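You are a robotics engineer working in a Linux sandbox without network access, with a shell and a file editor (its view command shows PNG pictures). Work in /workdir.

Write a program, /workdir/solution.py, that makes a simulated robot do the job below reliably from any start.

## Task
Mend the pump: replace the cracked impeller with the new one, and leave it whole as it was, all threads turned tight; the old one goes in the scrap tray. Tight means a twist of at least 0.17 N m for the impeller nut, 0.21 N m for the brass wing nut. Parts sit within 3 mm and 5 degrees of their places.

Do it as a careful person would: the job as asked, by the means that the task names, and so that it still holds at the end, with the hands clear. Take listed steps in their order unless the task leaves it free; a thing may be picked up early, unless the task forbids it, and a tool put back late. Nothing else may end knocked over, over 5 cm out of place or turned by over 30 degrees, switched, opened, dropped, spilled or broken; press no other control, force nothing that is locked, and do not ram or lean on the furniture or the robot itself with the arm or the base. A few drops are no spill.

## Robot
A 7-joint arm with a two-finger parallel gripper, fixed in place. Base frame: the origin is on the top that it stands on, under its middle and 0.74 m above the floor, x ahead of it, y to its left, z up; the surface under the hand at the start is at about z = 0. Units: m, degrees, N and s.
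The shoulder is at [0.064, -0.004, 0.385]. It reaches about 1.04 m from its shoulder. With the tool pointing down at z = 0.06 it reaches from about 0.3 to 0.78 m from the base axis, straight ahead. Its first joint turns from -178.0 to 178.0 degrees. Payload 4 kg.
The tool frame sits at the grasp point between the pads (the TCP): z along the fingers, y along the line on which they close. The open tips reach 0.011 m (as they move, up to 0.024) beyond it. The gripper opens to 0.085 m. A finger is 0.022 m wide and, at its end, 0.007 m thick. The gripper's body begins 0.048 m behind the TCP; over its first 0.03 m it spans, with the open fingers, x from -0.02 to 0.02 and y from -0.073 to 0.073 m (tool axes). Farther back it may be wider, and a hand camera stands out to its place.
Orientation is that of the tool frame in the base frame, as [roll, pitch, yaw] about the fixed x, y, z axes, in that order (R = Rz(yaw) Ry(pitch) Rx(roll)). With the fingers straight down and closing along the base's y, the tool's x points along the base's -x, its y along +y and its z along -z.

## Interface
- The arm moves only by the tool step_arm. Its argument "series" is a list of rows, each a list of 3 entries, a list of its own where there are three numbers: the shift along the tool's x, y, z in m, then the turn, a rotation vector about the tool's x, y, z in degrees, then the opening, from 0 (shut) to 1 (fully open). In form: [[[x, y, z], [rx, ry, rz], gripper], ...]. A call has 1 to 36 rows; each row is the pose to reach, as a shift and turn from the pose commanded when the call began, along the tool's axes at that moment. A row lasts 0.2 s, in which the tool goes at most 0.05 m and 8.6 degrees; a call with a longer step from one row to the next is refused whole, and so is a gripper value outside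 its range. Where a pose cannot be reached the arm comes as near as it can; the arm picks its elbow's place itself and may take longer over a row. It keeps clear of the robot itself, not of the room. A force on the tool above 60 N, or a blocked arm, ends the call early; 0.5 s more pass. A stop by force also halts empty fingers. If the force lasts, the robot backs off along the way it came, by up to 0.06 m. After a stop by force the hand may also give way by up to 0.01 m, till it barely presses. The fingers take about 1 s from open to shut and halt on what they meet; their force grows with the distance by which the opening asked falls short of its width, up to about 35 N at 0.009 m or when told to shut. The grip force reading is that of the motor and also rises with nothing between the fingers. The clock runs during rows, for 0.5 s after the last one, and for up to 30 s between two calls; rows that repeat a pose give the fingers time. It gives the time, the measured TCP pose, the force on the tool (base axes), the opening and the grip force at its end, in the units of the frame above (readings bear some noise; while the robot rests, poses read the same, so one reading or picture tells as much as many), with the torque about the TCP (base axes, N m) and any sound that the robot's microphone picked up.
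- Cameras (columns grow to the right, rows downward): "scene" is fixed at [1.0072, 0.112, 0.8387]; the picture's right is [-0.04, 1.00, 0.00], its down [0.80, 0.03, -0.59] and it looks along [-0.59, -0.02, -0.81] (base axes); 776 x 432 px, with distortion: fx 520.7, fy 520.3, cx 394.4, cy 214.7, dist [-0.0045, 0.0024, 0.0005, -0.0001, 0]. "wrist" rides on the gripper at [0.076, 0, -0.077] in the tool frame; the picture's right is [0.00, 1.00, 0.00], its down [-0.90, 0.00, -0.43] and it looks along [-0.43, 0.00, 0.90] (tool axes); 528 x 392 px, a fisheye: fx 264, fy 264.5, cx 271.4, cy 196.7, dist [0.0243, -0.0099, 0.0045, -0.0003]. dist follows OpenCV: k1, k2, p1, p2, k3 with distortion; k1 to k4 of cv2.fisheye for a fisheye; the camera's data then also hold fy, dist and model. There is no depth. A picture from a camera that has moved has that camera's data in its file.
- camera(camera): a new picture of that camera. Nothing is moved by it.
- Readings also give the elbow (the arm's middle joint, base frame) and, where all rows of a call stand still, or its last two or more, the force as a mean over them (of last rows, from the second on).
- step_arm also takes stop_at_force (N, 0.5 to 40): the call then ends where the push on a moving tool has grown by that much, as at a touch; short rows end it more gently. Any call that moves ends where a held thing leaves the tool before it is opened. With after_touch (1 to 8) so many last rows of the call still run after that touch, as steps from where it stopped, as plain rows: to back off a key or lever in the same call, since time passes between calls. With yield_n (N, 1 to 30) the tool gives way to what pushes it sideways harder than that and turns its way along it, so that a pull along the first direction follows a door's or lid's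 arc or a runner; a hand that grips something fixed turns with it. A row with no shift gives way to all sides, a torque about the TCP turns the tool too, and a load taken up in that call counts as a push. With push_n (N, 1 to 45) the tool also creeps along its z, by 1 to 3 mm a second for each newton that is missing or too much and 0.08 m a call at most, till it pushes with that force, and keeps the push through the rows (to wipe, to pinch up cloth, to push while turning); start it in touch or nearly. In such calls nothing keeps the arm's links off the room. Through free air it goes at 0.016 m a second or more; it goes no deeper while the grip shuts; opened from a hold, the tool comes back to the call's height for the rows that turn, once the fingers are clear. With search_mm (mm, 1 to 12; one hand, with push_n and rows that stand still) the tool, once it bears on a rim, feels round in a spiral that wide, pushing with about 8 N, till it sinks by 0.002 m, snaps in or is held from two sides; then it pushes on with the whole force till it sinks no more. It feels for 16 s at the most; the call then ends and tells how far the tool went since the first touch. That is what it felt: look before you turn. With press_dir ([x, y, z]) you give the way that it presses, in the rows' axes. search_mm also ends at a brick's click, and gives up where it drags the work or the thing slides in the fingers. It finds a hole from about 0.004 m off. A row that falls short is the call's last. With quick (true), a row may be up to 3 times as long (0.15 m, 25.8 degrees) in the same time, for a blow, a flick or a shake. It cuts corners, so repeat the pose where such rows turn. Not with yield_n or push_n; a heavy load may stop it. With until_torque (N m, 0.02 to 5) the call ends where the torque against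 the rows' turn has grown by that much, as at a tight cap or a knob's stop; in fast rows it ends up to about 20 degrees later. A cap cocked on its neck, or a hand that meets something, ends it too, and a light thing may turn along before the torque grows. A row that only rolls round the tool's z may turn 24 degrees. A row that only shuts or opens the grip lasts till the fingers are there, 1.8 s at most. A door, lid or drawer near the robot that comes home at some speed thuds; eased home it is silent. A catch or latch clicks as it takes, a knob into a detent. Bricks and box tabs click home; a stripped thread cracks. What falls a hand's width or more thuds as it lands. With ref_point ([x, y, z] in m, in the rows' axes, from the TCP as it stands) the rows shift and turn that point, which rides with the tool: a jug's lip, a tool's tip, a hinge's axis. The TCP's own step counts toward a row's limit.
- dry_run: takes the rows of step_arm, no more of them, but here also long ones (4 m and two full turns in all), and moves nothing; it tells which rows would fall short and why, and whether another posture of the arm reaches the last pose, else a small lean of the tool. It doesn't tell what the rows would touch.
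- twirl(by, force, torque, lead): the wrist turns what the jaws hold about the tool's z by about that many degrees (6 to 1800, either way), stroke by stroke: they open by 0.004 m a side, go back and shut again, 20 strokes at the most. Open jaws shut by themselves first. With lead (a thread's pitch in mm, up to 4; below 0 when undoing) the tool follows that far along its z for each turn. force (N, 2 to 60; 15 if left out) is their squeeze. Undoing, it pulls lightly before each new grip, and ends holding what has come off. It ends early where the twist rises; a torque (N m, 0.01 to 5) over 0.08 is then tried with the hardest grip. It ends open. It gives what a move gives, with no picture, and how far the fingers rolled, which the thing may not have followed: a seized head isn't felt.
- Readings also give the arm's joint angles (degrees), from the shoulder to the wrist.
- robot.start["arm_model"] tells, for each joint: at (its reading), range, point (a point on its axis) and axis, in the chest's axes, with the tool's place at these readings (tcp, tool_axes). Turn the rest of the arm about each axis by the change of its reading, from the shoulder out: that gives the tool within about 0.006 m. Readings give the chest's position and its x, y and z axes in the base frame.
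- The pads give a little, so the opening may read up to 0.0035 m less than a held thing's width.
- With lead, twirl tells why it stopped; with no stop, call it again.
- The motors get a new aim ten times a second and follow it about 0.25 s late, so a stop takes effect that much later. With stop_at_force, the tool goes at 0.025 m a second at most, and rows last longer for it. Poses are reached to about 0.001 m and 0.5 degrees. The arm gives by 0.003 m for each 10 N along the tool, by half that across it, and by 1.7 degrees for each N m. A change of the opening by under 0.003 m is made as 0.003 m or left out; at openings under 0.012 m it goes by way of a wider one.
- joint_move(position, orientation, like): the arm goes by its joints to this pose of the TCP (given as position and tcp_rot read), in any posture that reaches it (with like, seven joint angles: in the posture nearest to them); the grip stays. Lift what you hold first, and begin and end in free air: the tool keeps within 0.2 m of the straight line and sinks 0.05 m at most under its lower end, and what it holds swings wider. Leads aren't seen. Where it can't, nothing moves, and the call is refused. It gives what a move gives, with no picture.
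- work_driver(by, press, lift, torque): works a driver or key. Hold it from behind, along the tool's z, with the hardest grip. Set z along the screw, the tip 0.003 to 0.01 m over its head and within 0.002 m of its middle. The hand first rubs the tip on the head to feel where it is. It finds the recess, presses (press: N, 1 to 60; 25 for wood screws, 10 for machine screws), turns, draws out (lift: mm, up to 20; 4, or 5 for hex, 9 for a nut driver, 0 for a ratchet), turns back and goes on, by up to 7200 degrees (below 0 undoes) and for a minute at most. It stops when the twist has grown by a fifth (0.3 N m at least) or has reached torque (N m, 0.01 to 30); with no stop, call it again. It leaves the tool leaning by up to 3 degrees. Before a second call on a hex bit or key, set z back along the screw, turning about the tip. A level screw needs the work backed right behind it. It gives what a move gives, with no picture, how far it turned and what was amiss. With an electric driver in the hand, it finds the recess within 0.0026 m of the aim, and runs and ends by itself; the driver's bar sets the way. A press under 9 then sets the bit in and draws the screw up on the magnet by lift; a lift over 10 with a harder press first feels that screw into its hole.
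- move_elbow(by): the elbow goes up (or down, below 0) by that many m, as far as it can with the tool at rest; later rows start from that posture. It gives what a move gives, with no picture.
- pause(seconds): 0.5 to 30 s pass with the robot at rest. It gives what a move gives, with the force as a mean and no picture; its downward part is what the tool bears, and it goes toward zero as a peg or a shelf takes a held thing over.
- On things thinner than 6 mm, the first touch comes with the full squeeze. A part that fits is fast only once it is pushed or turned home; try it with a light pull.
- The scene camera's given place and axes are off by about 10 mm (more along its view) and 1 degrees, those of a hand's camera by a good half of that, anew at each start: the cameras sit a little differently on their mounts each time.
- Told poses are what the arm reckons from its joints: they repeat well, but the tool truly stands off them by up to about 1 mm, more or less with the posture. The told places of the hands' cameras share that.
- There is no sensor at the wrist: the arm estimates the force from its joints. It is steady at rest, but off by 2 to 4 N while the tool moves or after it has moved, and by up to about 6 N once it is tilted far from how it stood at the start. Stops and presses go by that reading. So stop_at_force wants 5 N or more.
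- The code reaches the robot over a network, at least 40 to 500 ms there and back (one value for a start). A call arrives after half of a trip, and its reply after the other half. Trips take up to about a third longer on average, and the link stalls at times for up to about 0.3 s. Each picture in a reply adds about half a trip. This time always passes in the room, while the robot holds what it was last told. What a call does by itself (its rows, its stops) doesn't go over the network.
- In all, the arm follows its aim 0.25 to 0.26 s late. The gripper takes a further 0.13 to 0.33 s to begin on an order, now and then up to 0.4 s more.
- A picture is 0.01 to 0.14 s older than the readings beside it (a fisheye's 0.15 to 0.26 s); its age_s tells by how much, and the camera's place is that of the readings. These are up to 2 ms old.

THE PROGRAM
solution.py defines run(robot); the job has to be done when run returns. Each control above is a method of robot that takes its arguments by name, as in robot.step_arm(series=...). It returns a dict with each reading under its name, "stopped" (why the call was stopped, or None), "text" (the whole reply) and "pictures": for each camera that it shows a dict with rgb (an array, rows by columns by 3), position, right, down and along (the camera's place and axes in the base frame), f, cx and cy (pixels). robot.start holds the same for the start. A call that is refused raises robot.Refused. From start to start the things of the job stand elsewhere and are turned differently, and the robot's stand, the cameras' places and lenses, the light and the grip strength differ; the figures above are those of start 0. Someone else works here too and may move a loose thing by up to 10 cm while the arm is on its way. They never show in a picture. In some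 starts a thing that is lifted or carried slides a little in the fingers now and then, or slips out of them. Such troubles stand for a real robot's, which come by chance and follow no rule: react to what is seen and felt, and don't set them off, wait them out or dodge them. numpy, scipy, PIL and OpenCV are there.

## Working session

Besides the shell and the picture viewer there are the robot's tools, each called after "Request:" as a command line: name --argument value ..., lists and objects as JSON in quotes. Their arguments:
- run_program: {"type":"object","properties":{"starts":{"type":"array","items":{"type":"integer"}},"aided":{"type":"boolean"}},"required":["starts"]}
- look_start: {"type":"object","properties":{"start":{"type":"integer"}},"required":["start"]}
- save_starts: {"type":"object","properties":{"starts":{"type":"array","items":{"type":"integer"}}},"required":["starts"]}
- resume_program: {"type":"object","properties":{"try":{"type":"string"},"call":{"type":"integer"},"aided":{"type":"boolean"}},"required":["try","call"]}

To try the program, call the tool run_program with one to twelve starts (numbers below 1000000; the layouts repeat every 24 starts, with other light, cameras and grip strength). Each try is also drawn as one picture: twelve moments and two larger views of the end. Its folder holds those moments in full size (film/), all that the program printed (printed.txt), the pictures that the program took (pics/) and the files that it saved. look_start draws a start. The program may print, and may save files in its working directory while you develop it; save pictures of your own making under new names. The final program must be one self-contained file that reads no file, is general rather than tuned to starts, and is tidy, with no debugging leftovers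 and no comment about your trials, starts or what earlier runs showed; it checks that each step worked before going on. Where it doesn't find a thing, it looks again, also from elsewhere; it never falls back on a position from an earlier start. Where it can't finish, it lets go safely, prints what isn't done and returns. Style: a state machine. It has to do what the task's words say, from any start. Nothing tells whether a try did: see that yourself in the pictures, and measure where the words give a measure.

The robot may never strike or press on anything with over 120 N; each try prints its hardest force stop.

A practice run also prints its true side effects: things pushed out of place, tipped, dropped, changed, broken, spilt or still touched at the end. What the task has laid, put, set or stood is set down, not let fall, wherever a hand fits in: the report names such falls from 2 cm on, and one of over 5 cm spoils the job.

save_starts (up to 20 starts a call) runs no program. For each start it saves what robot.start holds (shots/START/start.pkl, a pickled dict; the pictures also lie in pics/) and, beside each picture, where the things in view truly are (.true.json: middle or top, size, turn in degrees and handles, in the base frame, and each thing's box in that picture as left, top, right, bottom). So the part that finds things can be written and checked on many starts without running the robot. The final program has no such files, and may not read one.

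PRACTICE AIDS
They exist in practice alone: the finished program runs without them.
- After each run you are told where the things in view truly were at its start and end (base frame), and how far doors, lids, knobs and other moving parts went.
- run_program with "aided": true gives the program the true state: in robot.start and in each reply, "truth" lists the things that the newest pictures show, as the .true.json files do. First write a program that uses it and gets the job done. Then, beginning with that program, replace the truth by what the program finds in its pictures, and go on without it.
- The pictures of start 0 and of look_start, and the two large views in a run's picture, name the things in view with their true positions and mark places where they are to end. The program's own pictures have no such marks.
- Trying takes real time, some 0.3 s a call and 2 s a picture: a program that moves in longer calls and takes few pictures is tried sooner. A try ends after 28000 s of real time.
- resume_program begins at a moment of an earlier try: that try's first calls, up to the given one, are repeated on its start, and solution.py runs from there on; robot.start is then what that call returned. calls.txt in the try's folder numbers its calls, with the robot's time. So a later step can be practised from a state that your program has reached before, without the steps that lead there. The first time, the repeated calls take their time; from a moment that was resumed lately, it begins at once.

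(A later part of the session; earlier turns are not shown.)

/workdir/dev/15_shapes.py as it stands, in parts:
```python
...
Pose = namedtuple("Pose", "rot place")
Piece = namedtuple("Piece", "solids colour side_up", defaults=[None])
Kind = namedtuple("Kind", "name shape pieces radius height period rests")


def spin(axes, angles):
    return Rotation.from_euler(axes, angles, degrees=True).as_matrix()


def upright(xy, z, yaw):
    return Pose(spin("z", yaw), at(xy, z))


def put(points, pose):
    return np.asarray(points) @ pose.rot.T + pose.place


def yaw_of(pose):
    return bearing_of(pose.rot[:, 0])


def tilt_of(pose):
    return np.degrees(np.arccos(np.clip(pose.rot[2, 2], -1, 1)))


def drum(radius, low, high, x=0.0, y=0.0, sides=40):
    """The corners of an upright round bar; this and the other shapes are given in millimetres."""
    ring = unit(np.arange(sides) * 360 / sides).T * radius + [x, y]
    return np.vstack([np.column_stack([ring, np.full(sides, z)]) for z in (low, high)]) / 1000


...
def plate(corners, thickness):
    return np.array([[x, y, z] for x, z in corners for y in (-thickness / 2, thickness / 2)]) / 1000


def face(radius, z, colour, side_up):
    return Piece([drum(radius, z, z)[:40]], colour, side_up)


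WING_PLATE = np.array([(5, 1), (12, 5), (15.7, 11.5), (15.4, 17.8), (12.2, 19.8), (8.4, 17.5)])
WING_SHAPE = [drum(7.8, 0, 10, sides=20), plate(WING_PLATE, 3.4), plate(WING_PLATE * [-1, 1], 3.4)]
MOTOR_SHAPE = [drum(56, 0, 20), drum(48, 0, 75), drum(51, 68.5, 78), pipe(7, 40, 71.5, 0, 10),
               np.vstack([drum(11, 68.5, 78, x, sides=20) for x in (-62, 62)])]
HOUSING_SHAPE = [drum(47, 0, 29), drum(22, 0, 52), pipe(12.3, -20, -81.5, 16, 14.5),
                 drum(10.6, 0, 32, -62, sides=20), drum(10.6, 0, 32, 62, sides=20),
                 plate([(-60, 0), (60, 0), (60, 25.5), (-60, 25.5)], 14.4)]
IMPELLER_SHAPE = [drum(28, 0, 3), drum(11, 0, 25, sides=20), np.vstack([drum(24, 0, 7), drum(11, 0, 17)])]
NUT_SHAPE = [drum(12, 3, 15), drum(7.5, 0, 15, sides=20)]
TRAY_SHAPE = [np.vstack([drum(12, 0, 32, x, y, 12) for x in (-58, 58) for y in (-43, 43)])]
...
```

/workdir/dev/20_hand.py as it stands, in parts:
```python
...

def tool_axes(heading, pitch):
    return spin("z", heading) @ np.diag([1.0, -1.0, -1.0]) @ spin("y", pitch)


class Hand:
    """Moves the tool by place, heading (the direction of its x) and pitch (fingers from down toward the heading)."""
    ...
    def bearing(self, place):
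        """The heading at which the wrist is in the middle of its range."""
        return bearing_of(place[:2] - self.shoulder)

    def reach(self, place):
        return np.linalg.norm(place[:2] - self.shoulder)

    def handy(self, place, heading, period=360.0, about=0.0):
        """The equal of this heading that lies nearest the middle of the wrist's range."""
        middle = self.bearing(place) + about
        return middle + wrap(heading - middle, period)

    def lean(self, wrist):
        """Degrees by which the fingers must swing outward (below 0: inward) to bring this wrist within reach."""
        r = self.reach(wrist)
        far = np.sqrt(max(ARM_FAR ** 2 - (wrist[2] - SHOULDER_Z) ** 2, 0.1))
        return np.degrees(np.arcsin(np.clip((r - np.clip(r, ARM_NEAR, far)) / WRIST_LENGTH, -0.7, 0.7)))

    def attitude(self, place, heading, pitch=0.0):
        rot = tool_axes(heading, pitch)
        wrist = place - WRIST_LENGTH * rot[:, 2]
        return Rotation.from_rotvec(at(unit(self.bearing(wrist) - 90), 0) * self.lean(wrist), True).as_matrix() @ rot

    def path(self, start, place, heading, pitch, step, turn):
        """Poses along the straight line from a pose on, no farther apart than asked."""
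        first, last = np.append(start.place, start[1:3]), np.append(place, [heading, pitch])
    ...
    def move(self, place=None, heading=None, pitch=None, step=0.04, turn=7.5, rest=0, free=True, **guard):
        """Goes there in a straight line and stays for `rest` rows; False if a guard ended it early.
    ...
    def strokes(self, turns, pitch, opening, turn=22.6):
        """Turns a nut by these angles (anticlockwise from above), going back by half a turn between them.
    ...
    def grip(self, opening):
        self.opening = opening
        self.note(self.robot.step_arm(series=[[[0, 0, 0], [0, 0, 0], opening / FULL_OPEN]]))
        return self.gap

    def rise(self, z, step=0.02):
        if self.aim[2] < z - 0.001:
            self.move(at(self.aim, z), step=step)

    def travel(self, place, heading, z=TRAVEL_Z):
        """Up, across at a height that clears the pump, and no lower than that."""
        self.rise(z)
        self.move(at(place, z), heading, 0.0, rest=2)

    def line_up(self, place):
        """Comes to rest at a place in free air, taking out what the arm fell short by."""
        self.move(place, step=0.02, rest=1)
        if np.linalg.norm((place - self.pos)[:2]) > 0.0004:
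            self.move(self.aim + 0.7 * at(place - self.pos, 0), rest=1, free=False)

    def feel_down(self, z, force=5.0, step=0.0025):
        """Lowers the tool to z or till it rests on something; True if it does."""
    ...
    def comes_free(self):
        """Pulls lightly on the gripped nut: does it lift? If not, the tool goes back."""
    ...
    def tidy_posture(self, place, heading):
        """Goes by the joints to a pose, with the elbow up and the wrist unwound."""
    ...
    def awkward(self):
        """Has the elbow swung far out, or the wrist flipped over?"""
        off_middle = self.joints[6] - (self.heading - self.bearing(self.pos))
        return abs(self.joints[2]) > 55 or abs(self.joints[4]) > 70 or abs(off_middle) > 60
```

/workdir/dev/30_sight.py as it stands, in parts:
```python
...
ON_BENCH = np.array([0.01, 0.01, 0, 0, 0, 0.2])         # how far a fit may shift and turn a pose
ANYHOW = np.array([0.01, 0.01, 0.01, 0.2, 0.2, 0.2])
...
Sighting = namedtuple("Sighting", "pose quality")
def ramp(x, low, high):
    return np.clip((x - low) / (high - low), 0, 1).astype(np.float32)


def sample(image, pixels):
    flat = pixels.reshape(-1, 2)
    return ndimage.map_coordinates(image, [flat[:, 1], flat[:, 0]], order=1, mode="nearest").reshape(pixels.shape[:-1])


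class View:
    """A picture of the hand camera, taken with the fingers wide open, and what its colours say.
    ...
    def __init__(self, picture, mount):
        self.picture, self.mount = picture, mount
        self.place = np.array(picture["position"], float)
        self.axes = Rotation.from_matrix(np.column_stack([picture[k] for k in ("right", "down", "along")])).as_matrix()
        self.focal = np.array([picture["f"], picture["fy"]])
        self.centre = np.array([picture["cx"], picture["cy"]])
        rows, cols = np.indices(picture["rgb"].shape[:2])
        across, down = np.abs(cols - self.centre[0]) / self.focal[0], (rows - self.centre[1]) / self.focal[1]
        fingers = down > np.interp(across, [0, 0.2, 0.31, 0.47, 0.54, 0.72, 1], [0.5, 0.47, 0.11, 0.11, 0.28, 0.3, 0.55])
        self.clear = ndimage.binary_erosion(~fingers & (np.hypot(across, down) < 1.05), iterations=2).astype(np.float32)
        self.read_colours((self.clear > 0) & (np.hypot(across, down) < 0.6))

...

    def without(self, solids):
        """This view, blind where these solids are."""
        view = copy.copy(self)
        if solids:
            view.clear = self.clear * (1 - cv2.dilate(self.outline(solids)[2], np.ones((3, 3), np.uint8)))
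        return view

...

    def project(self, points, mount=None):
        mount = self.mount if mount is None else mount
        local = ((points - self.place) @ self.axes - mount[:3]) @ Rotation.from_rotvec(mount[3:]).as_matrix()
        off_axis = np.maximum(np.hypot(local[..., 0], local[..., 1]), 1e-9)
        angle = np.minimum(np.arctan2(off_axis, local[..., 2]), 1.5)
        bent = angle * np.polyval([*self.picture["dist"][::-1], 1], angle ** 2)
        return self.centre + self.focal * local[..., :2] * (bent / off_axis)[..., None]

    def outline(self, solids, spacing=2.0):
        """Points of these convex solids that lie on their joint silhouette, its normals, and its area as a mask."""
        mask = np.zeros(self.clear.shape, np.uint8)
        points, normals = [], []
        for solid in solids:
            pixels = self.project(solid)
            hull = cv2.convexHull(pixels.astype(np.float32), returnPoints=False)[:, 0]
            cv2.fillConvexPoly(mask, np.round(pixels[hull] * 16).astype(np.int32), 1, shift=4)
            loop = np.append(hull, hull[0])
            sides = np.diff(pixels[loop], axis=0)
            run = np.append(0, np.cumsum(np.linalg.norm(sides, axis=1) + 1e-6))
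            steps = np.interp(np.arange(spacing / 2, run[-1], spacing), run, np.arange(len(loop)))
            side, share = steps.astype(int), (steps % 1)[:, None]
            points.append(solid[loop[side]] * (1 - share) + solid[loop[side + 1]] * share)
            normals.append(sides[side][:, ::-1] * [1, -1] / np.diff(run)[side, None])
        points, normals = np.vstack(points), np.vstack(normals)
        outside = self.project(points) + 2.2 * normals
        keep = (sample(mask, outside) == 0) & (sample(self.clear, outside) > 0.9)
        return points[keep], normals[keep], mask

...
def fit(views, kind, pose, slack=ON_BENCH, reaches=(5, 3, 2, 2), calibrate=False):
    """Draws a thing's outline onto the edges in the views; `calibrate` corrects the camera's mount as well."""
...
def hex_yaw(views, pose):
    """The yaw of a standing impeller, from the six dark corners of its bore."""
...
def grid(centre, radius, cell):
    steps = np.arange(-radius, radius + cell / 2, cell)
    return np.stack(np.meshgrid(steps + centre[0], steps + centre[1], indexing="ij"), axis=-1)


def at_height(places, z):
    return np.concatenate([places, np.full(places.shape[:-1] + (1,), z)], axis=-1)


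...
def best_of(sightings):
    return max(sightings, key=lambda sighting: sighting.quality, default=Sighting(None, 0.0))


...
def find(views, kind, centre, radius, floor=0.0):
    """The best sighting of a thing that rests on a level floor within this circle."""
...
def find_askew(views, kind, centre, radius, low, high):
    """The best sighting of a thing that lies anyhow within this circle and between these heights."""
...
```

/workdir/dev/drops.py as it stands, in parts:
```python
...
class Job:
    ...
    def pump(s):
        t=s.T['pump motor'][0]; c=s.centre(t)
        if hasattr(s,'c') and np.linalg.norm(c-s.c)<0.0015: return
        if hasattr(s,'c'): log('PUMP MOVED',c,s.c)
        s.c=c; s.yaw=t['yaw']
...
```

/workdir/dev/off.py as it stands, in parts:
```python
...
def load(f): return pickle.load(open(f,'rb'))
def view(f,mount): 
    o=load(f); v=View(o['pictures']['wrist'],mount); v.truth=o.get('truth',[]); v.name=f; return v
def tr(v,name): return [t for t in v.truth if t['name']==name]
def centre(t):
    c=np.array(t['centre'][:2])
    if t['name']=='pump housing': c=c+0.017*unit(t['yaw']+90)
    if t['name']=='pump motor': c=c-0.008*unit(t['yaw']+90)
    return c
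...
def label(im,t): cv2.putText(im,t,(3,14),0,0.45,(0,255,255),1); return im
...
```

```bash
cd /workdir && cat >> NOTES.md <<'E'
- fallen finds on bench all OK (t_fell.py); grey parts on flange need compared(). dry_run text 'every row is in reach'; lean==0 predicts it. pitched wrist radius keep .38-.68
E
cat > dev/10_head.py <<'E'
"""Mends the drain pump: strips it, swaps the impeller, builds it up again and tightens it.

Lengths are in metres and angles in degrees, in the robot's base frame. A part's own frame has
its origin in the middle of its foot; the pump's x runs along its studs.
"""
import copy
import itertools
from collections import namedtuple

import cv2
import numpy as np
from scipy import ndimage
from scipy.spatial import ConvexHull
from scipy.spatial.transform import Rotation

FULL_OPEN = 0.085
SHOULDER_Z = 0.385
WRIST_LENGTH = 0.31
ARM_NEAR, ARM_FAR = 0.25, 0.715     # span from shoulder to wrist that the arm is asked for
WRIST_TURN = 135                    # how far the wrist is asked to turn from the middle of its range
OVER_PUMP_Z = 0.142                 # what is carried stays above this
TRAVEL_Z = 0.21                     # the empty hand clears the pump at this height
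HIGH_Z = 0.32                       # and at this one all that stands on the bench
UP = np.array([0, 0, 1.0])


class Trouble(Exception):
    """A step did not go as it should."""


def wrap(angle, period=360.0):
    return (angle + period / 2) % period - period / 2


def unit(heading):
    return np.array([np.cos(np.radians(heading)), np.sin(np.radians(heading))])


def bearing_of(vector):
    return np.degrees(np.arctan2(vector[1], vector[0]))


def at(xy, z):
    return np.array([xy[0], xy[1], z], float)


def apart(one, other):
    """The distance between places, as seen from above."""
    return np.linalg.norm(one[..., :2] - other[..., :2], axis=-1)


E
python3 - <<'E'
s=open('dev/15_shapes.py').read()
s=s.replace('''Kind = namedtuple("Kind", "name shape pieces radius height period rests")
''','''Kind = namedtuple("Kind", "name shape pieces radius height period rests handling", defaults=[None])
# The plain grip of a standing part: the TCP's height over its foot, the gap that the fingers read, their opening on
# the way in, and the headings (turn + n * period) that suit. Below the tilt `topples` the part falls on its foot.
Handling = namedtuple("Handling", "height gap opening turn period topples holds thread")
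Hold = namedtuple("Hold", "middle directions width")
# `play` is the turn that a nut surely runs freely; it is tightened to `twist`, and is tight from `least` on.
Thread = namedtuple("Thread", "pitch start opening play least twist")
''')
s=s.replace('''WING_PLATE =''','''def hold(middle, directions, width):
    return Hold(np.array(middle) / 1000, np.array(directions, float), width / 1000)


def box(x, y, width, depth, height):
    return plate([(x + dx * width / 2, z) for dx in (-1, 1) for z in (0, height)], depth) + [0, y / 1000, 0]


WING_PLATE =''',1)
a=s.index('STUDS = ')
s=s[:a]+'''TRAY_RIM = [box(x, 0, 6, 110, 32) for x in (-67, 67)] + [box(0, y, 140, 6, 32) for y in (-52, 52)]
PINS = [drum(3, 78, 121, x, sides=12) for x in (-62, 62)] + [drum(7.5, 78, 124, sides=12)]
STUDS = np.array([[-0.062, 0, 0.110], [0.062, 0, 0.110]])
FLANGE_Z, LID_Z, TRAY_FLOOR = 0.078, 0.107, 0.004
CLOSED_SHAPE = MOTOR_SHAPE + [solid + FLANGE_Z * UP for solid in HOUSING_SHAPE]

ROUND_Z = [at(unit(angle), 0) for angle in np.arange(0, 180, 7.5)]
ROUND_Y = np.array(ROUND_Z)[:, [0, 2, 1]]
WING_HANDLING = Handling(0.0345, 0.0036, 0.042, 0, 180, 35,
                         [hold((0, 0, 14.5), [(1, 0, 0)], 31), hold((0, 0, 16), [(0, 1, 0)], 3.6),
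                          hold((0, 0, 3), [(0, 1, 0)], 15.6)],
                         Thread(0.001, 0.116, 0.042, 2040, 0.21, 0.33))
NUT_HANDLING = Handling(0.0255, 0.0236, 0.05, 0, 15, 31, [hold((0, 0, 9), ROUND_Z, 24)],
                        Thread(0.00125, 0.116, 0.034, 2250, 0.17, 0.24))
HOUSING_HANDLING = Handling(0.057, 0.0422, 0.072, 0, 15, 50,
                            [hold((0, 0, 44), ROUND_Z, 44), hold((16, -68, 14.5), ROUND_Y, 24.6)], None)
IMPELLER_HANDLING = Handling(0.040, 0.0218, 0.05, 30, 60, 61,
                             [hold((0, 0, 22), ROUND_Z, 23), hold((0, 0, 1.5), ROUND_Z, 56)], None)

# The ways in which a thing can lie: turned about its own z, then tipped about x.
STANDING = [(0, 0)]
IMPELLER_BORES = [face(6.5, 25, "hole", 1), face(6.0, 0, "hole", -1)]
MOTOR = Kind("motor", MOTOR_SHAPE, [Piece(MOTOR_SHAPE, "dark")], 0.056, 0.078, 360, STANDING)
CLOSED = Kind("closed pump", CLOSED_SHAPE, [Piece(CLOSED_SHAPE, "dark")], 0.056, 0.13, 360, STANDING)
PUMP = CLOSED._replace(pieces=CLOSED.pieces + [Piece([s + stud for s in WING_SHAPE for stud in STUDS], "brass")])
TRAY = Kind("scrap tray", TRAY_RIM, [Piece(TRAY_SHAPE, "red")], 0.06, 0.032, 180, STANDING)
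WING = Kind("wing nut", WING_SHAPE, [Piece(WING_SHAPE, "brass")], 0.01, 0.02, 180,
            STANDING + [(22, 90), (-22, 90), (0, 122), (0, 180)], WING_HANDLING)
HOUSING = Kind("housing", HOUSING_SHAPE, [Piece(HOUSING_SHAPE, "dark")], 0.047, 0.052, 360,
               STANDING + [(0, 180)], HOUSING_HANDLING)
NUT = Kind("impeller nut", NUT_SHAPE, [face(12, 15, "grey", 1), face(12, 3, "grey", -1), Piece(NUT_SHAPE, "grey", 0),
                                       face(4.2, 15, "hole", 1), face(4.6, 0, "hole", -1)],
           0.012, 0.015, 15, STANDING + [(0, 90), (0, 180)], NUT_HANDLING)
NEW = Kind("new impeller", IMPELLER_SHAPE, [Piece(IMPELLER_SHAPE, "grey")] + IMPELLER_BORES, 0.028, 0.025, 60,
           STANDING + [(0, 141), (0, 180)], IMPELLER_HANDLING)
OLD = NEW._replace(name="cracked impeller", pieces=[Piece(IMPELLER_SHAPE, "brass")] + IMPELLER_BORES)


class Thing:
    """A thing of the job: its seat in the pump's frame, whether it is on it, and where it was last known to be."""

    def __init__(self, kind, seat=None, fitted=False):
        self.kind, self.seat, self.fitted = kind, seat, fitted
        self.pose = None

    def solids(self):
        return [] if self.pose is None else [put(solid, self.pose) for solid in self.kind.shape]

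    def middle(self):
        return put(self.kind.height / 2 * UP, self.pose)


'''
open('dev/15_shapes.py','w').write(s)

s=open('dev/20_hand.py').read()
s=s.replace('''def tool_axes(heading, pitch):
    return spin("z", heading) @ np.diag([1.0, -1.0, -1.0]) @ spin("y", pitch)
''','''def tool_axes(heading, pitch):
    return spin("z", heading) @ np.diag([1.0, -1.0, -1.0]) @ spin("y", pitch)
''')
s=s.replace('''        return np.linalg.norm(place[:2] - self.shoulder)
''','''        return apart(place, self.shoulder)
''')
a=s.index('    def lean('); b=s.index('    def attitude')
s=s[:a]+'''    def lean(self, wrist):
        """Degrees by which the fingers must swing outward (below 0: inward) to bring this wrist within reach."""
        r = self.reach(wrist)
        far = np.sqrt(np.maximum(ARM_FAR ** 2 - (wrist[..., 2] - SHOULDER_Z) ** 2, 0.1))
        return np.degrees(np.arcsin(np.clip((r - np.clip(r, ARM_NEAR, far)) / WRIST_LENGTH, -0.7, 0.7)))

    def at_ease(self, rots, places):
        """Which of these tool poses the arm takes without leaning, and with its elbow well up."""
        wrists = places - WRIST_LENGTH * rots[..., 2]
        nearest = np.interp(rots[..., 2, 2], [-1, -0.5], [ARM_NEAR, 0.38])
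        return (self.lean(wrists) == 0) & (self.reach(wrists) > nearest)

'''+s[b:]
a=s.index('    def travel('); b=s.index('    def line_up')
s=s[:a]+'''    def travel(self, place, heading, z=TRAVEL_Z, step=0.04):
        """Up to this height at least, across with the fingers pointing down, and down to it."""
        self.rise(z)
        if self.pitch:
            self.move(pitch=0.0)
        if self.aim[2] > z + 0.02:
            self.move(at(place, self.aim[2]), heading, step=step)
        self.move(at(place, z), heading, step=step, rest=2)

'''+s[b:]
open('dev/20_hand.py','w').write(s)

s=open('dev/30_sight.py').read()
a=s.index('    def without('); b=s.index('    def project')
s=s[:a]+'''    def without(self, solids, cells=()):
        """This view, blind where these solids and these cells of the bench are."""
        view, mask = copy.copy(self), self.outline(solids)[2]
        for pixel in self.project(np.reshape(cells, (-1, 3))):
            cv2.circle(mask, tuple(pixel.astype(int).tolist()), 7, 1, -1)
        view.clear = self.clear * (1 - cv2.dilate(mask, np.ones((3, 3), np.uint8)))
        return view

    def compared(self, earlier):
        """This view, with all that has grown lighter or cooler since one from the same place counted as grey."""
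        view, change = copy.copy(self), self.logs - earlier.logs
        red, green, blue = np.moveaxis(change - np.median(change[self.clear > 0], axis=0), 2, 0)
        cooler = cv2.GaussianBlur(blue - (red + green) / 2, (0, 0), 1.2) * (earlier.shade["bench"] > 0.5)
        changed = np.maximum(ramp(green, 0.1, 0.35), ramp(cooler, 0.025, 0.07))
        view.shade, view.relief = {**self.shade, "grey": changed}, {**self.relief, "grey": changed}
        return view

'''+s[b:]
s=s.replace('''        points, normals = [], []
        for solid in solids:''','''        points, normals = [np.zeros((0, 3))], [np.zeros((0, 2))]
        for solid in solids:''')
open('dev/30_sight.py','w').write(s)
E
cat > dev/35_room.py <<'E'
# ---------------------------------------------------------------- room to move

MAP_RADIUS, MAP_CELL = 0.45, 0.01
PARKING_RADIUS = 0.21
PITCHES = np.arange(-45, 91, 15)

# A way to take hold of a part, and the pitch at which it is set down again.
Lift = namedtuple("Lift", "place heading pitch opening gap release")
Load = namedtuple("Load", "part pose lift")       # what the hand holds, with its pose in the tool's frame


def tip_depth(opening):
    """How far the fingertips reach beyond the TCP."""
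    return np.sqrt(0.0571 ** 2 - (opening / 2 - 0.005) ** 2) - 0.0331


def hand_balls(opening):
    """The hand and the wrist as balls (x, y, z, radius) in the tool's frame."""
    half, tip = opening / 2, tip_depth(opening)
    side = [(x, half + y, tip, 0) for x in (-0.011, 0.011) for y in (0, 0.007)]
    side += [(x, half + 0.0035, tip - z, 0.0035) for x in (-0.0075, 0, 0.0075) for z in (0.0035, 0.011, 0.02, 0.03)]
    side += [(0, half + 0.011, tip - 0.03, 0.011), (0, half + 0.014, tip - 0.046, 0.014),
             (0, half / 2 + 0.036, -0.045, 0.016), (0, 0.05, -0.068, 0.023), (0.055, 0.03, -0.17, 0.03)]
    body = [(0, 0, -0.07, 0.022), (0, 0, -0.1, 0.042), (0, 0, -0.135, 0.042), (0.083, 0, -0.09, 0.027),
            (-0.052, 0, -0.1, 0.02), (0, 0, -0.18, 0.05), (0, 0, -0.245, 0.05), (0, 0, -WRIST_LENGTH, 0.06)]
    return np.vstack([side, np.array(side) * [1, -1, 1, 1], body])


def part_balls(kind, pose):
    points = put(np.vstack([solid[::max(1, len(solid) // 24)] for solid in kind.shape]), pose)
    return np.column_stack([points, np.zeros(len(points))])


def depth_below(balls, pitch):
    """How far balls in the tool's frame reach below the TCP at this pitch."""
    pitch = np.radians(pitch)[..., None]
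    return (balls[..., 2] * np.cos(pitch) - balls[..., 0] * np.sin(pitch) + balls[..., 3]).max(axis=-1)


def carried(balls, rots, places):
    return np.einsum("nij,bj->nbi", rots, balls[:, :3]) + places[:, None]


def distance(points, solids):
    """How far these points lie outside all the convex solids, at the least."""
    nearest = np.ones(points.shape[:-1])
    for solid in solids:
        faces = np.unique(ConvexHull(solid).equations.round(5), axis=0)
        gap = np.maximum(solid.min(axis=0) - points, points - solid.max(axis=0)).max(axis=-1)
        near = gap < 0.08
        gap[near] = np.maximum(gap[near], (points[near] @ faces[:, :3].T + faces[:, 3]).max(axis=-1))
        nearest = np.minimum(nearest, gap)
    return nearest


class Room:
    """A map of the bench round the pump, with the tall things on it that are no part of the job; plans grips."""

    def __init__(self, hand, centre, views):
        self.hand = hand
        self.cells = at_height(grid(centre, MAP_RADIUS, MAP_CELL), 0)
        patch, count = ndimage.label(self.covered(views))
        dark = ndimage.sum(self.share(views, "dark") > 0.5, patch, np.arange(count + 1))
        self.walls = ndimage.binary_fill_holes((dark[patch] > 15) & (patch > 0))

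    def share(self, views, colour):
        """For each cell, how much of that colour the views show there; not a number where none shows it."""
        clear = np.array([sample(view.clear, view.project(self.cells)) for view in views])
        shade = np.array([sample(view.shade[colour], view.project(self.cells)) for view in views])
        return np.where(clear.sum(axis=0) > 0.5, (clear * shade).sum(axis=0) / (clear.sum(axis=0) + 1e-6), np.nan)

    def covered(self, views):
        return ndimage.binary_opening(self.share(views, "bench") < 0.4, np.ones((3, 3)))

    def distance_to(self, marked, points):
        """How far these points lie from the marked cells, as seen from above; below 0 among them."""
        if not marked.any():
            return np.ones(points.shape[:-1])
        signed = (ndimage.distance_transform_edt(~marked) - ndimage.distance_transform_edt(marked)) * MAP_CELL
        return sample(signed, (points[..., 1::-1] - self.cells[0, 0, 1::-1]) / MAP_CELL)

    def clearance(self, balls, rots, places, solids):
        """The least gap round the hand as it comes straight down to each of these poses.

        The map shows more of a tall thing than stands there, so a pose that overlaps it a little is only the last choice.
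        """
        centres, radii = carried(balls, rots, places), balls[:, 3]
        gaps = [distance(centres + rise * UP, solids) - radii for rise in (0, 0.02, 0.05)]
        walls = np.maximum(self.distance_to(self.walls, centres), centres[..., 2] - HIGH_Z + 0.03) - radii
        return np.min(gaps + [np.maximum(walls, 0.004 + 0.07 * walls)], axis=(0, 2))

    def plain_lift(self, part, solids, suits=lambda heading: True):
        """The usual grip of a standing part, from the heading with the most room; None if there is none."""
        handling = part.kind.handling
        place = part.pose.place + handling.height * UP
        middle = self.hand.bearing(place)
        headings = self.hand.handy(place, yaw_of(part.pose) + handling.turn, handling.period)
        headings = [heading for heading in headings + handling.period * np.arange(-9, 10)
                    if abs(heading - middle) <= WRIST_TURN and suits(heading)]
        rots, places = tool_axes(headings, 0), np.tile(place, (len(headings), 1))
        room = self.clearance(hand_balls(handling.opening), rots, places, solids) * self.hand.at_ease(rots, places)
        best = np.argmax(np.minimum(room, 0.025) - 5e-5 * np.abs(np.array(headings) - middle) * (room > 0.004))
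        return Lift(place, headings[best], 0, handling.opening, handling.gap, 0) if room[best] > 0.004 else None

    def righting_lift(self, part, solids, floor):
        """A grip of a part that lies anyhow, chosen so that tipping the hand brings it nearest to standing."""
        plans = []
        for spot in part.kind.handling.holds:
            directions = spot.directions @ part.pose.rot.T
            slopes = np.abs(directions[:, 2])
            level = directions[slopes <= min(slopes.min() + 0.03, 0.45)]
            if len(level):
                plans += self.lifts_at(part, spot, level, solids, floor)
        if not plans:
            raise Trouble(f"the fingers cannot get at the {part.kind.name}")
        return min(plans, key=lambda plan: plan[0])[1]

    def lifts_at(self, part, spot, directions, solids, floor):
        """The best lift by this hold that has room, with its cost, as a list."""
        middle, gap = put(spot.middle, part.pose), spot.width * np.linalg.norm(directions[0, :2])
        opening, tip, shut = min(gap + 0.022, FULL_OPEN), tip_depth(gap), hand_balls(gap + 0.005)
        which, side, pitch, shift, depth = np.array(list(itertools.product(
            range(len(directions)), (-90, 90), PITCHES[:-2], (-0.006, 0, 0.006), (0.005, 0.011)))).T
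        across = directions[which.astype(int)]
        headings = self.hand.handy(middle, bearing_of(across.T) + side)
        rots = tool_axes(headings, pitch)
        places = middle - rots[..., 0] * shift[:, None] - rots[..., 2] * (tip - depth)[:, None]
        places[:, 2] = np.maximum(places[:, 2], floor + 0.001 + depth_below(hand_balls(gap), pitch))
        touches = [np.einsum("nij,ni->nj", rots, middle + end * across * spot.width / 2 - places) for end in (-1, 1)]
        purchase = np.min([np.minimum(tip - touch[:, 2], 0.011 - np.abs(touch[:, 0])) for touch in touches], axis=0)
        keep = (purchase > 0.0003) & self.hand.at_ease(rots, places)
        keep &= np.abs(headings - self.hand.bearing(middle)) <= WRIST_TURN
        keep[keep] = (distance(carried(shut, rots[keep], places[keep]), part.solids()) > shut[:, 3] - 0.001).all(axis=1)
        if not keep.any():
            return []
        rots, places, headings, pitch, purchase = (x[keep] for x in (rots, places, headings, pitch, purchase))
        room = self.clearance(hand_balls(opening), rots, places, solids)
        room[self.clearance(hand_balls(opening), rots, places, part.solids()) < 0.001] = 0
        cost = self.release_costs(part, rots, places, hand_balls(opening))
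        cost += (0.25 * np.abs(pitch) - 4000 * np.minimum(purchase, 0.005) - 4000 * np.minimum(room, 0.012))[:, None]
        cost[room < 0.001] = np.inf
        k, release = np.unravel_index(np.argmin(cost), cost.shape)
        lift = Lift(places[k], headings[k], pitch[k], opening, gap, PITCHES[release])
        return [(cost[k, release], lift)] if np.isfinite(cost[k, release]) else []

    @staticmethod
    def release_costs(part, rots, places, hand):
        """For each grip and each pitch: how badly the part would lie, and how far it would tip or fall to get there."""
        balls = part_balls(part.kind, part.pose)
        held = np.einsum("nij,nbi->nbj", rots, balls[:, :3] - places[:, None])
        held, axis = np.concatenate([held, 0 * held[..., :1]], axis=-1), part.pose.rot[:, 2] @ rots
        lying = np.array([tip for _, tip in part.kind.rests[1:]])
        costs = []
        for pitch in PITCHES:
            tilt = np.degrees(np.arccos(np.clip(axis @ tool_axes(0, pitch)[2], -1, 1)))
            rest = lying[np.abs(tilt[:, None] - lying).argmin(axis=1)] * (tilt > part.kind.handling.topples)
            fall = np.maximum(depth_below(hand, pitch) + 0.002 - depth_below(held, pitch), 0)
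            costs.append(60 * (rest > 0) + 0.6 * rest + 0.8 * np.abs(tilt - rest) + 0.25 * abs(pitch)
                         + 2500 * fall + 1000 * (fall > 0.012))
        return np.column_stack(costs)

    def parking(self, load, views, solids, pump):
        """Where the TCP is when the load stands on bare bench near the pump, and the heading that it has there."""
        part, pitch = part_balls(load.part.kind, load.pose), load.lift.release
        hand, covered = hand_balls(load.lift.opening), self.covered(views) | self.walls
        spots = self.cells[::2, ::2].reshape(-1, 3)
        spots = spots[(apart(spots, pump) < PARKING_RADIUS) & (np.abs(self.hand.reach(spots) - 0.5) < 0.18)]
        spots = spots[np.minimum(distance(spots, solids), self.distance_to(covered, spots)) > load.part.kind.radius]
        if not len(spots):
            raise Trouble("there is no room on the bench")
        turns = np.arange(-120, 121, 30)
        spots, turns = np.repeat(spots, len(turns), axis=0), np.tile(turns, len(spots))
        headings = bearing_of((spots[:, :2] - self.hand.shoulder).T) + turns
        rots = tool_axes(headings, pitch)
        places = spots - rots @ put(load.part.kind.height / 2 * UP, load.pose)
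        places[:, 2] = max(depth_below(part, pitch), depth_below(hand_balls(load.lift.gap), pitch) + 0.001)
        footprint = carried(part, rots, places) * [1, 1, 0]
        space = np.minimum(distance(footprint + 0.005 * UP, solids), self.distance_to(covered, footprint)).min(axis=1)
        room = self.clearance(hand, rots, places, solids)
        score = np.minimum(space, 0.05) + 2 * np.minimum(room, 0.025) - 0.1 * apart(spots, self.hand.pos)
        score -= 2e-5 * np.abs(turns)
        if load.pose.rot[:, 2] @ tool_axes(0, pitch)[2] < np.cos(np.radians(load.part.kind.handling.topples)):
            for tipped in (tool_axes(headings, 45), tool_axes(headings, -45)):      # it has to be taken again
                score += np.minimum(self.clearance(hand, tipped, places, solids), 0.02)
                score += 0.03 * self.hand.at_ease(tipped, places)
        score[(space < 0.008) | (room < 0.004) | ~self.hand.at_ease(rots, places)] = -np.inf
        best = np.argmax(score)
        if not np.isfinite(score[best]):
            raise Trouble("there is no room on the bench")
        return places[best], headings[best]


E
cat > dev/40_job.py <<'E'
# ---------------------------------------------------------------- the job

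FAINT, PLAIN, SURE = 0.15, 0.3, 0.45        # qualities of a sighting
MOST_TROUBLES = 16


class Eye:
    """Takes the hand camera round the bench and keeps track of where the things are."""

    def __init__(self, robot, hand, things):
        self.robot, self.hand, self.things = robot, hand, things
        self.mount = np.zeros(6)
        self.pump = self.room = None
        self.pump_views, self.tidy_views = [], []
        self.tray, self.housing = (next(thing for thing in things if thing.kind is kind) for kind in (TRAY, HOUSING))

    def solids(self, but=()):
        """The shapes of the motor and of all things but these, where they are known to be."""
        motor = [put(solid, self.pump) for solid in MOTOR_SHAPE + PINS]
        return motor + [solid for thing in self.things if thing not in but for solid in thing.solids()]

    def seat_of(self, part):
        return Pose(self.pump.rot, put(part.seat, self.pump))

    def view_from(self, place, turn, z):
        hand = self.hand
        hand.rise(z)
        hand.opening = FULL_OPEN
        if hand.awkward():
            hand.rise(HIGH_Z + 0.05)
            hand.tidy_posture(at(place, HIGH_Z + 0.05), hand.bearing(place) + turn)
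        hand.travel(place, hand.bearing(place) + turn, z)
        if hand.gap < FULL_OPEN - 0.003:
            hand.grip(FULL_OPEN)
        return View(self.robot.camera(camera="wrist")["pictures"]["wrist"], self.mount)

    def look_at(self, place):
        """Two views from opposite sides of a place."""
        z = TRAVEL_Z if self.room.distance_to(self.room.walls, place[None])[0] > 0.1 else HIGH_Z
        side = 1 if self.hand.heading > self.hand.bearing(place) else -1
        return [self.view_from(place, turn * side, z) for turn in (80, -80)][::side]

    def first_places(self):
        """Where to look for the pump: where the scene camera points, then all round the arm."""
        scene, shoulder = self.robot.start["pictures"]["scene"], self.hand.shoulder
        aimed = np.array(scene["position"]) - np.array(scene["along"]) * scene["position"][2] / scene["along"][2]
        yield shoulder + unit(self.hand.bearing(aimed)) * np.clip(self.hand.reach(aimed), 0.35, 0.55)
        for turn in (0, 40, -40, 80, -80, 120, -120):
            yield shoulder + 0.48 * unit(turn)

    def survey(self):
        """Finds the pump, fits the camera's mount to it, and maps the bench round it."""
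        for place in self.first_places():
            self.mount[:] = 0
            self.hand.rise(HIGH_Z + 0.06)
            self.hand.tidy_posture(at(place, HIGH_Z + 0.06), self.hand.bearing(place))
            seen = find([self.view_from(place, 0, HIGH_Z + 0.06)], PUMP, place, 0.3)
            if seen.quality < FAINT or not 0.25 < self.hand.reach(seen.pose.place) < 0.75:
                continue
            views = [self.view_from(seen.pose.place, turn, HIGH_Z) for turn in (0, 100, -100)]
            seen = best_of([seen._replace(quality=0), find(views[:1], PUMP, seen.pose.place, 0.04)])
            seen = fit(views, PUMP, seen.pose, reaches=(12, 8, 5, 3, 2), calibrate=True)
            if seen.quality < SURE:
                continue
            views += [self.view_from(seen.pose.place, turn, 0.19) for turn in (-110, 0, 110)]
            seen = fit(views, PUMP, seen.pose, reaches=(8, 5, 3, 2, 2), calibrate=True)
            log('survey', seen.quality, seen.pose.place, yaw_of(seen.pose), self.mount * 1000)  # DEV
            if seen.quality > SURE:
                return self.map_bench(seen.pose, views)
        raise Trouble("the pump is nowhere to be seen")

    def map_bench(self, pump, views):
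        self.place_pump(pump)
        loose = [thing for thing in self.things if not thing.fitted]
        for thing in loose:
            seen = find(self.blinded(views, thing), thing.kind, pump.place, MAP_RADIUS)
            thing.pose = seen.pose if seen.quality > FAINT else None
        self.room = Room(self.hand, pump.place, self.bare(views))

    def place_pump(self, pose):
        self.pump = pose
        for part in self.things:
            if part.fitted:
                part.pose = self.seat_of(part)

    def blinded(self, views, thing):
        """The views without all else that is known; the tray stays, as a thing may lie in it."""
        walls = self.room.cells[self.room.walls] if self.room else ()
        return [view.without(self.solids(but=(thing, self.tray)), walls) for view in views]

    def bare(self, views):
        """The views without all that is known."""
        tray = [put(solid, self.tray.pose) for solid in TRAY_SHAPE] if self.tray.pose else []
        return [view.without(self.solids() + tray) for view in views]

    def check_pump(self):
        """Looks at the pump, and follows it if it has been moved."""
        kind = CLOSED if self.housing.fitted else MOTOR
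        for _ in range(3):
            self.pump_views = self.look_at(self.pump.place)
            seen = fit(self.pump_views, kind, self.pump)
            if seen.quality < SURE:
                seen = best_of([seen, find(self.pump_views, kind, self.pump.place, 0.15)])
            yaw = yaw_of(self.pump) + wrap(yaw_of(seen.pose) - yaw_of(self.pump), 180)
            pose = upright(seen.pose.place, 0, yaw)
            log('  pump', seen.quality, (pose.place - self.pump.place)[:2] * 1000, yaw - yaw_of(self.pump))  # DEV
            if seen.quality < SURE or apart(put(STUDS, pose), put(STUDS, self.pump)).max() < 0.0015:
                return
            self.place_pump(pose)
            self.tidy_views = []

    def floor_under(self, place):
        """The height of the bench there, or of the tray's floor."""
        if self.tray.pose is None:
            return 0.0
        inside = np.abs((place - self.tray.pose.place) @ self.tray.pose.rot)[:2] < [0.064, 0.049]
        return TRAY_FLOOR * inside.all()

    def on_bench(self, views, thing, centre, radius):
        views = self.blinded(views, thing)
        seen = find(views, thing.kind, centre, radius)
        if seen.pose and thing is not self.tray and self.floor_under(seen.pose.place):
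            seen = find(views, thing.kind, seen.pose.place, 0.03, TRAY_FLOOR)
        if seen.pose and thing.kind.period == 60 and tilt_of(seen.pose) < 1:
            seen = seen._replace(pose=upright(seen.pose.place, seen.pose.place[2], hex_yaw(views, seen.pose)))
        return seen

    def on_seat(self, views, part):
        """The best sighting of the part standing on its seat, or higher up on the same pin."""
        seat, kind = self.seat_of(part), part.kind
        slack = ON_BENCH + [0, 0, 0.01, 0, 0, 0]
        sightings = [fit(views, kind, upright(seat.place, z, yaw_of(seat) + turn), slack)
                     for z in np.arange(seat.place[2], 0.12, 0.006) for turn in range(0, 180 if kind is WING else 1, 20)]
        return best_of(seen for seen in sightings if apart(seen.pose.place, seat.place) < 0.003)

    def on_pump(self, part):
        """The best sighting of a part that lies on the pump in any way."""
        views, kind = self.pump_views, part.kind
        if kind.pieces[0].colour == "grey" and self.tidy_views:
            views = [view.compared(earlier) for view, earlier in zip(views, self.tidy_views)]
        alike = [thing for thing in self.things
                 if thing is not part and thing.kind.pieces[0].colour == kind.pieces[0].colour == "brass"]
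        views = [view.without([solid for thing in alike for solid in thing.solids()]) for view in views]
        floor = LID_Z if self.housing.fitted and part is not self.housing else FLANGE_Z
        resting = find(views, kind, self.pump.place, 0.07, floor)
        askew = find_askew(views, kind, self.pump.place, 0.07, FLANGE_Z, 0.15)
        sightings = [self.on_seat(views, part), askew._replace(quality=askew.quality - 0.08)]
        if resting.pose:
            sightings.append(best_of([resting, fit(views, kind, resting.pose, ANYHOW)]))
        log('  on pump', [round(seen.quality, 2) for seen in sightings])  # DEV
        return best_of(sightings)

    def look_for(self, thing, centre):
        """Looks for a thing about this place, and again from right above it; True if it is there."""
        at_pump = apart(centre, self.pump.place) < 0.07
        if at_pump:
            self.check_pump()
        seen = self.on_bench(self.pump_views if at_pump else self.look_at(centre), thing, centre, 0.22)
        above = self.on_pump(thing) if at_pump and thing is not self.tray else Sighting(None, 0.0)
        log('  look', thing.kind.name, centre[:2], seen.quality, above.quality)  # DEV
        if seen.quality > FAINT and apart(seen.pose.place, centre) > 0.04 and seen.quality > above.quality - 0.2:
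            seen = self.on_bench(self.look_at(seen.pose.place), thing, seen.pose.place, 0.05)
        if above.quality > max(seen.quality, SURE):
            seen = above
        if seen.quality < PLAIN:
            return False
        thing.pose = seen.pose
        if tilt_of(seen.pose) < 8:
            thing.pose = upright(seen.pose.place, seen.pose.place[2], yaw_of(seen.pose))
            if thing.seat is not None and thing.pose.place[2] > FLANGE_Z - 0.01:
                thing.fitted = apart(thing.pose.place, self.seat_of(thing).place) < 0.003 and thing.pose.place[2] < 0.119
        report(self, thing, seen)  # DEV
        return True

    def places_round_pump(self):
        places = [self.pump.place + at(0.25 * unit(angle), 0) for angle in range(0, 360, 60)]
        return [place for place in places if 0.22 < self.hand.reach(place) < 0.76
                and self.room.distance_to(self.room.walls, place[None])[0] > 0]


class Job:
    """The state machine. Each state is a method that returns the name of the next one."""

    def __init__(self, robot):
        self.robot, self.hand = robot, Hand(robot)
        self.wings = [Thing(WING, stud, True) for stud in STUDS]
        housing, nut = Thing(HOUSING, FLANGE_Z * UP, True), Thing(NUT, 0.109 * UP, True)
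        old, new, self.tray = Thing(OLD, 0.084 * UP, True), Thing(NEW, 0.084 * UP), Thing(TRAY)
        self.eye = Eye(robot, self.hand, self.wings + [housing, nut, old, self.tray, new])
        self.steps = ([("strip", part) for part in self.wings + [housing, nut]] + [("scrap", old)]
                      + [("build", part) for part in [new, nut, housing] + self.wings])
        self.load = None

    @property
    def part(self):
        return self.steps[0][1]

    def run(self):
        state, troubles = "survey", 0
        while state != "end":
            try:
                log('==', state, self.part.kind.name if self.steps else '', self.hand.time)  # DEV
                state = getattr(self, state)()
            except (Trouble, self.robot.Refused) as trouble:
                troubles += 1
                print(f"Trouble in {state}: {trouble}")
                log('TROUBLE', state, trouble, self.hand.time)  # DEV
                state = "recover" if troubles < MOST_TROUBLES else "give_up"

    # -------- states

    def survey(self):
        self.eye.survey()
        return "next_step"

    def next_step(self):
        self.eye.check_pump()
        self.eye.tidy_views = self.eye.pump_views
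        return self.steps[0][0] if self.steps else "inspect"

    def strip(self):
        """Takes the part off the pump and stands it on the bench."""
        if self.part.fitted:
            self.take_off(self.part)
            self.park()
        self.stand_up(self.part)
        return self.step_done()

    def scrap(self):
        """Sets the old impeller down in the tray."""
        old, tray = self.part, self.tray
        self.locate(tray)
        if old.fitted:
            self.take_off(old)
        else:
            self.grasp(old, self.stand_up(old))
        height = TRAY_FLOOR + old.kind.handling.height
        self.set_down(at(tray.pose.place, height), self.hand.bearing(tray.pose.place))
        self.locate(old)
        if not self.eye.floor_under(old.middle()) or old.pose.place[2] > 0.02:
            raise Trouble("the cracked impeller is not in the tray")
        return self.step_done()

    def build(self):
        """Puts the part on its seat; a nut is turned tight."""
        part, hand = self.part, self.hand
        thread = part.kind.handling.thread
        self.grasp(part, self.stand_up(part))
        self.put_on(part)
        if thread:
            self.tighten(thread)
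        self.let_go(part.kind.handling.opening)
        return self.step_done()

    def inspect(self):
        for wing in self.wings:
            seen = self.eye.on_seat(self.eye.pump_views, wing)
            log('  inspect', seen.quality, seen.pose and seen.pose.place)  # DEV
            if seen.quality > PLAIN and seen.pose.place[2] > wing.seat[2] + 0.004:
                self.steps.append(("build", wing))
                raise Trouble("a wing nut is not down on the housing")
        self.hand.rise(HIGH_Z)
        print("The pump is mended and tight; the cracked impeller is in the scrap tray.")
        return "end"

    def recover(self):
        """Empties the hand and finds out where the part of this step has got to."""
        if self.eye.room is None:
            return "survey"
        self.empty_hand()
        if not self.steps:
            return "next_step"
        self.part.fitted = False
        self.locate(self.part)
        if not self.part.fitted:
            self.stand_up(self.part)
        self.eye.check_pump()
        return self.steps[0][0]

    def give_up(self):
        for ending in (self.empty_hand, lambda: self.let_go(0.06), lambda: self.hand.rise(HIGH_Z)):
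            try:
                ending()
            except (Trouble, self.robot.Refused) as trouble:
                print(f"Trouble in letting go: {trouble}")
        print("Not done: " + ", ".join(f"{state} the {part.kind.name}" for state, part in self.steps))
        return "end"

    def step_done(self):
        self.steps.pop(0)
        return "next_step"

    # -------- finding and fetching

    def locate(self, thing):
        """Looks for a thing where it was last, on and about the pump, on its seat by touch, and farther off."""
        eye, last = self.eye, self.eye.pump.place if thing.pose is None else thing.middle()
        near = [last] if apart(last, eye.pump.place) > 0.07 else []
        if any(eye.look_for(thing, place) for place in near + [eye.pump.place]) or self.feels_seated(thing):
            return
        if not any(eye.look_for(thing, place) for place in sorted(eye.places_round_pump(), key=lambda p: apart(p, last))):
            raise Trouble(f"the {thing.kind.name} is nowhere to be seen")

    def feels_seated(self, thing):
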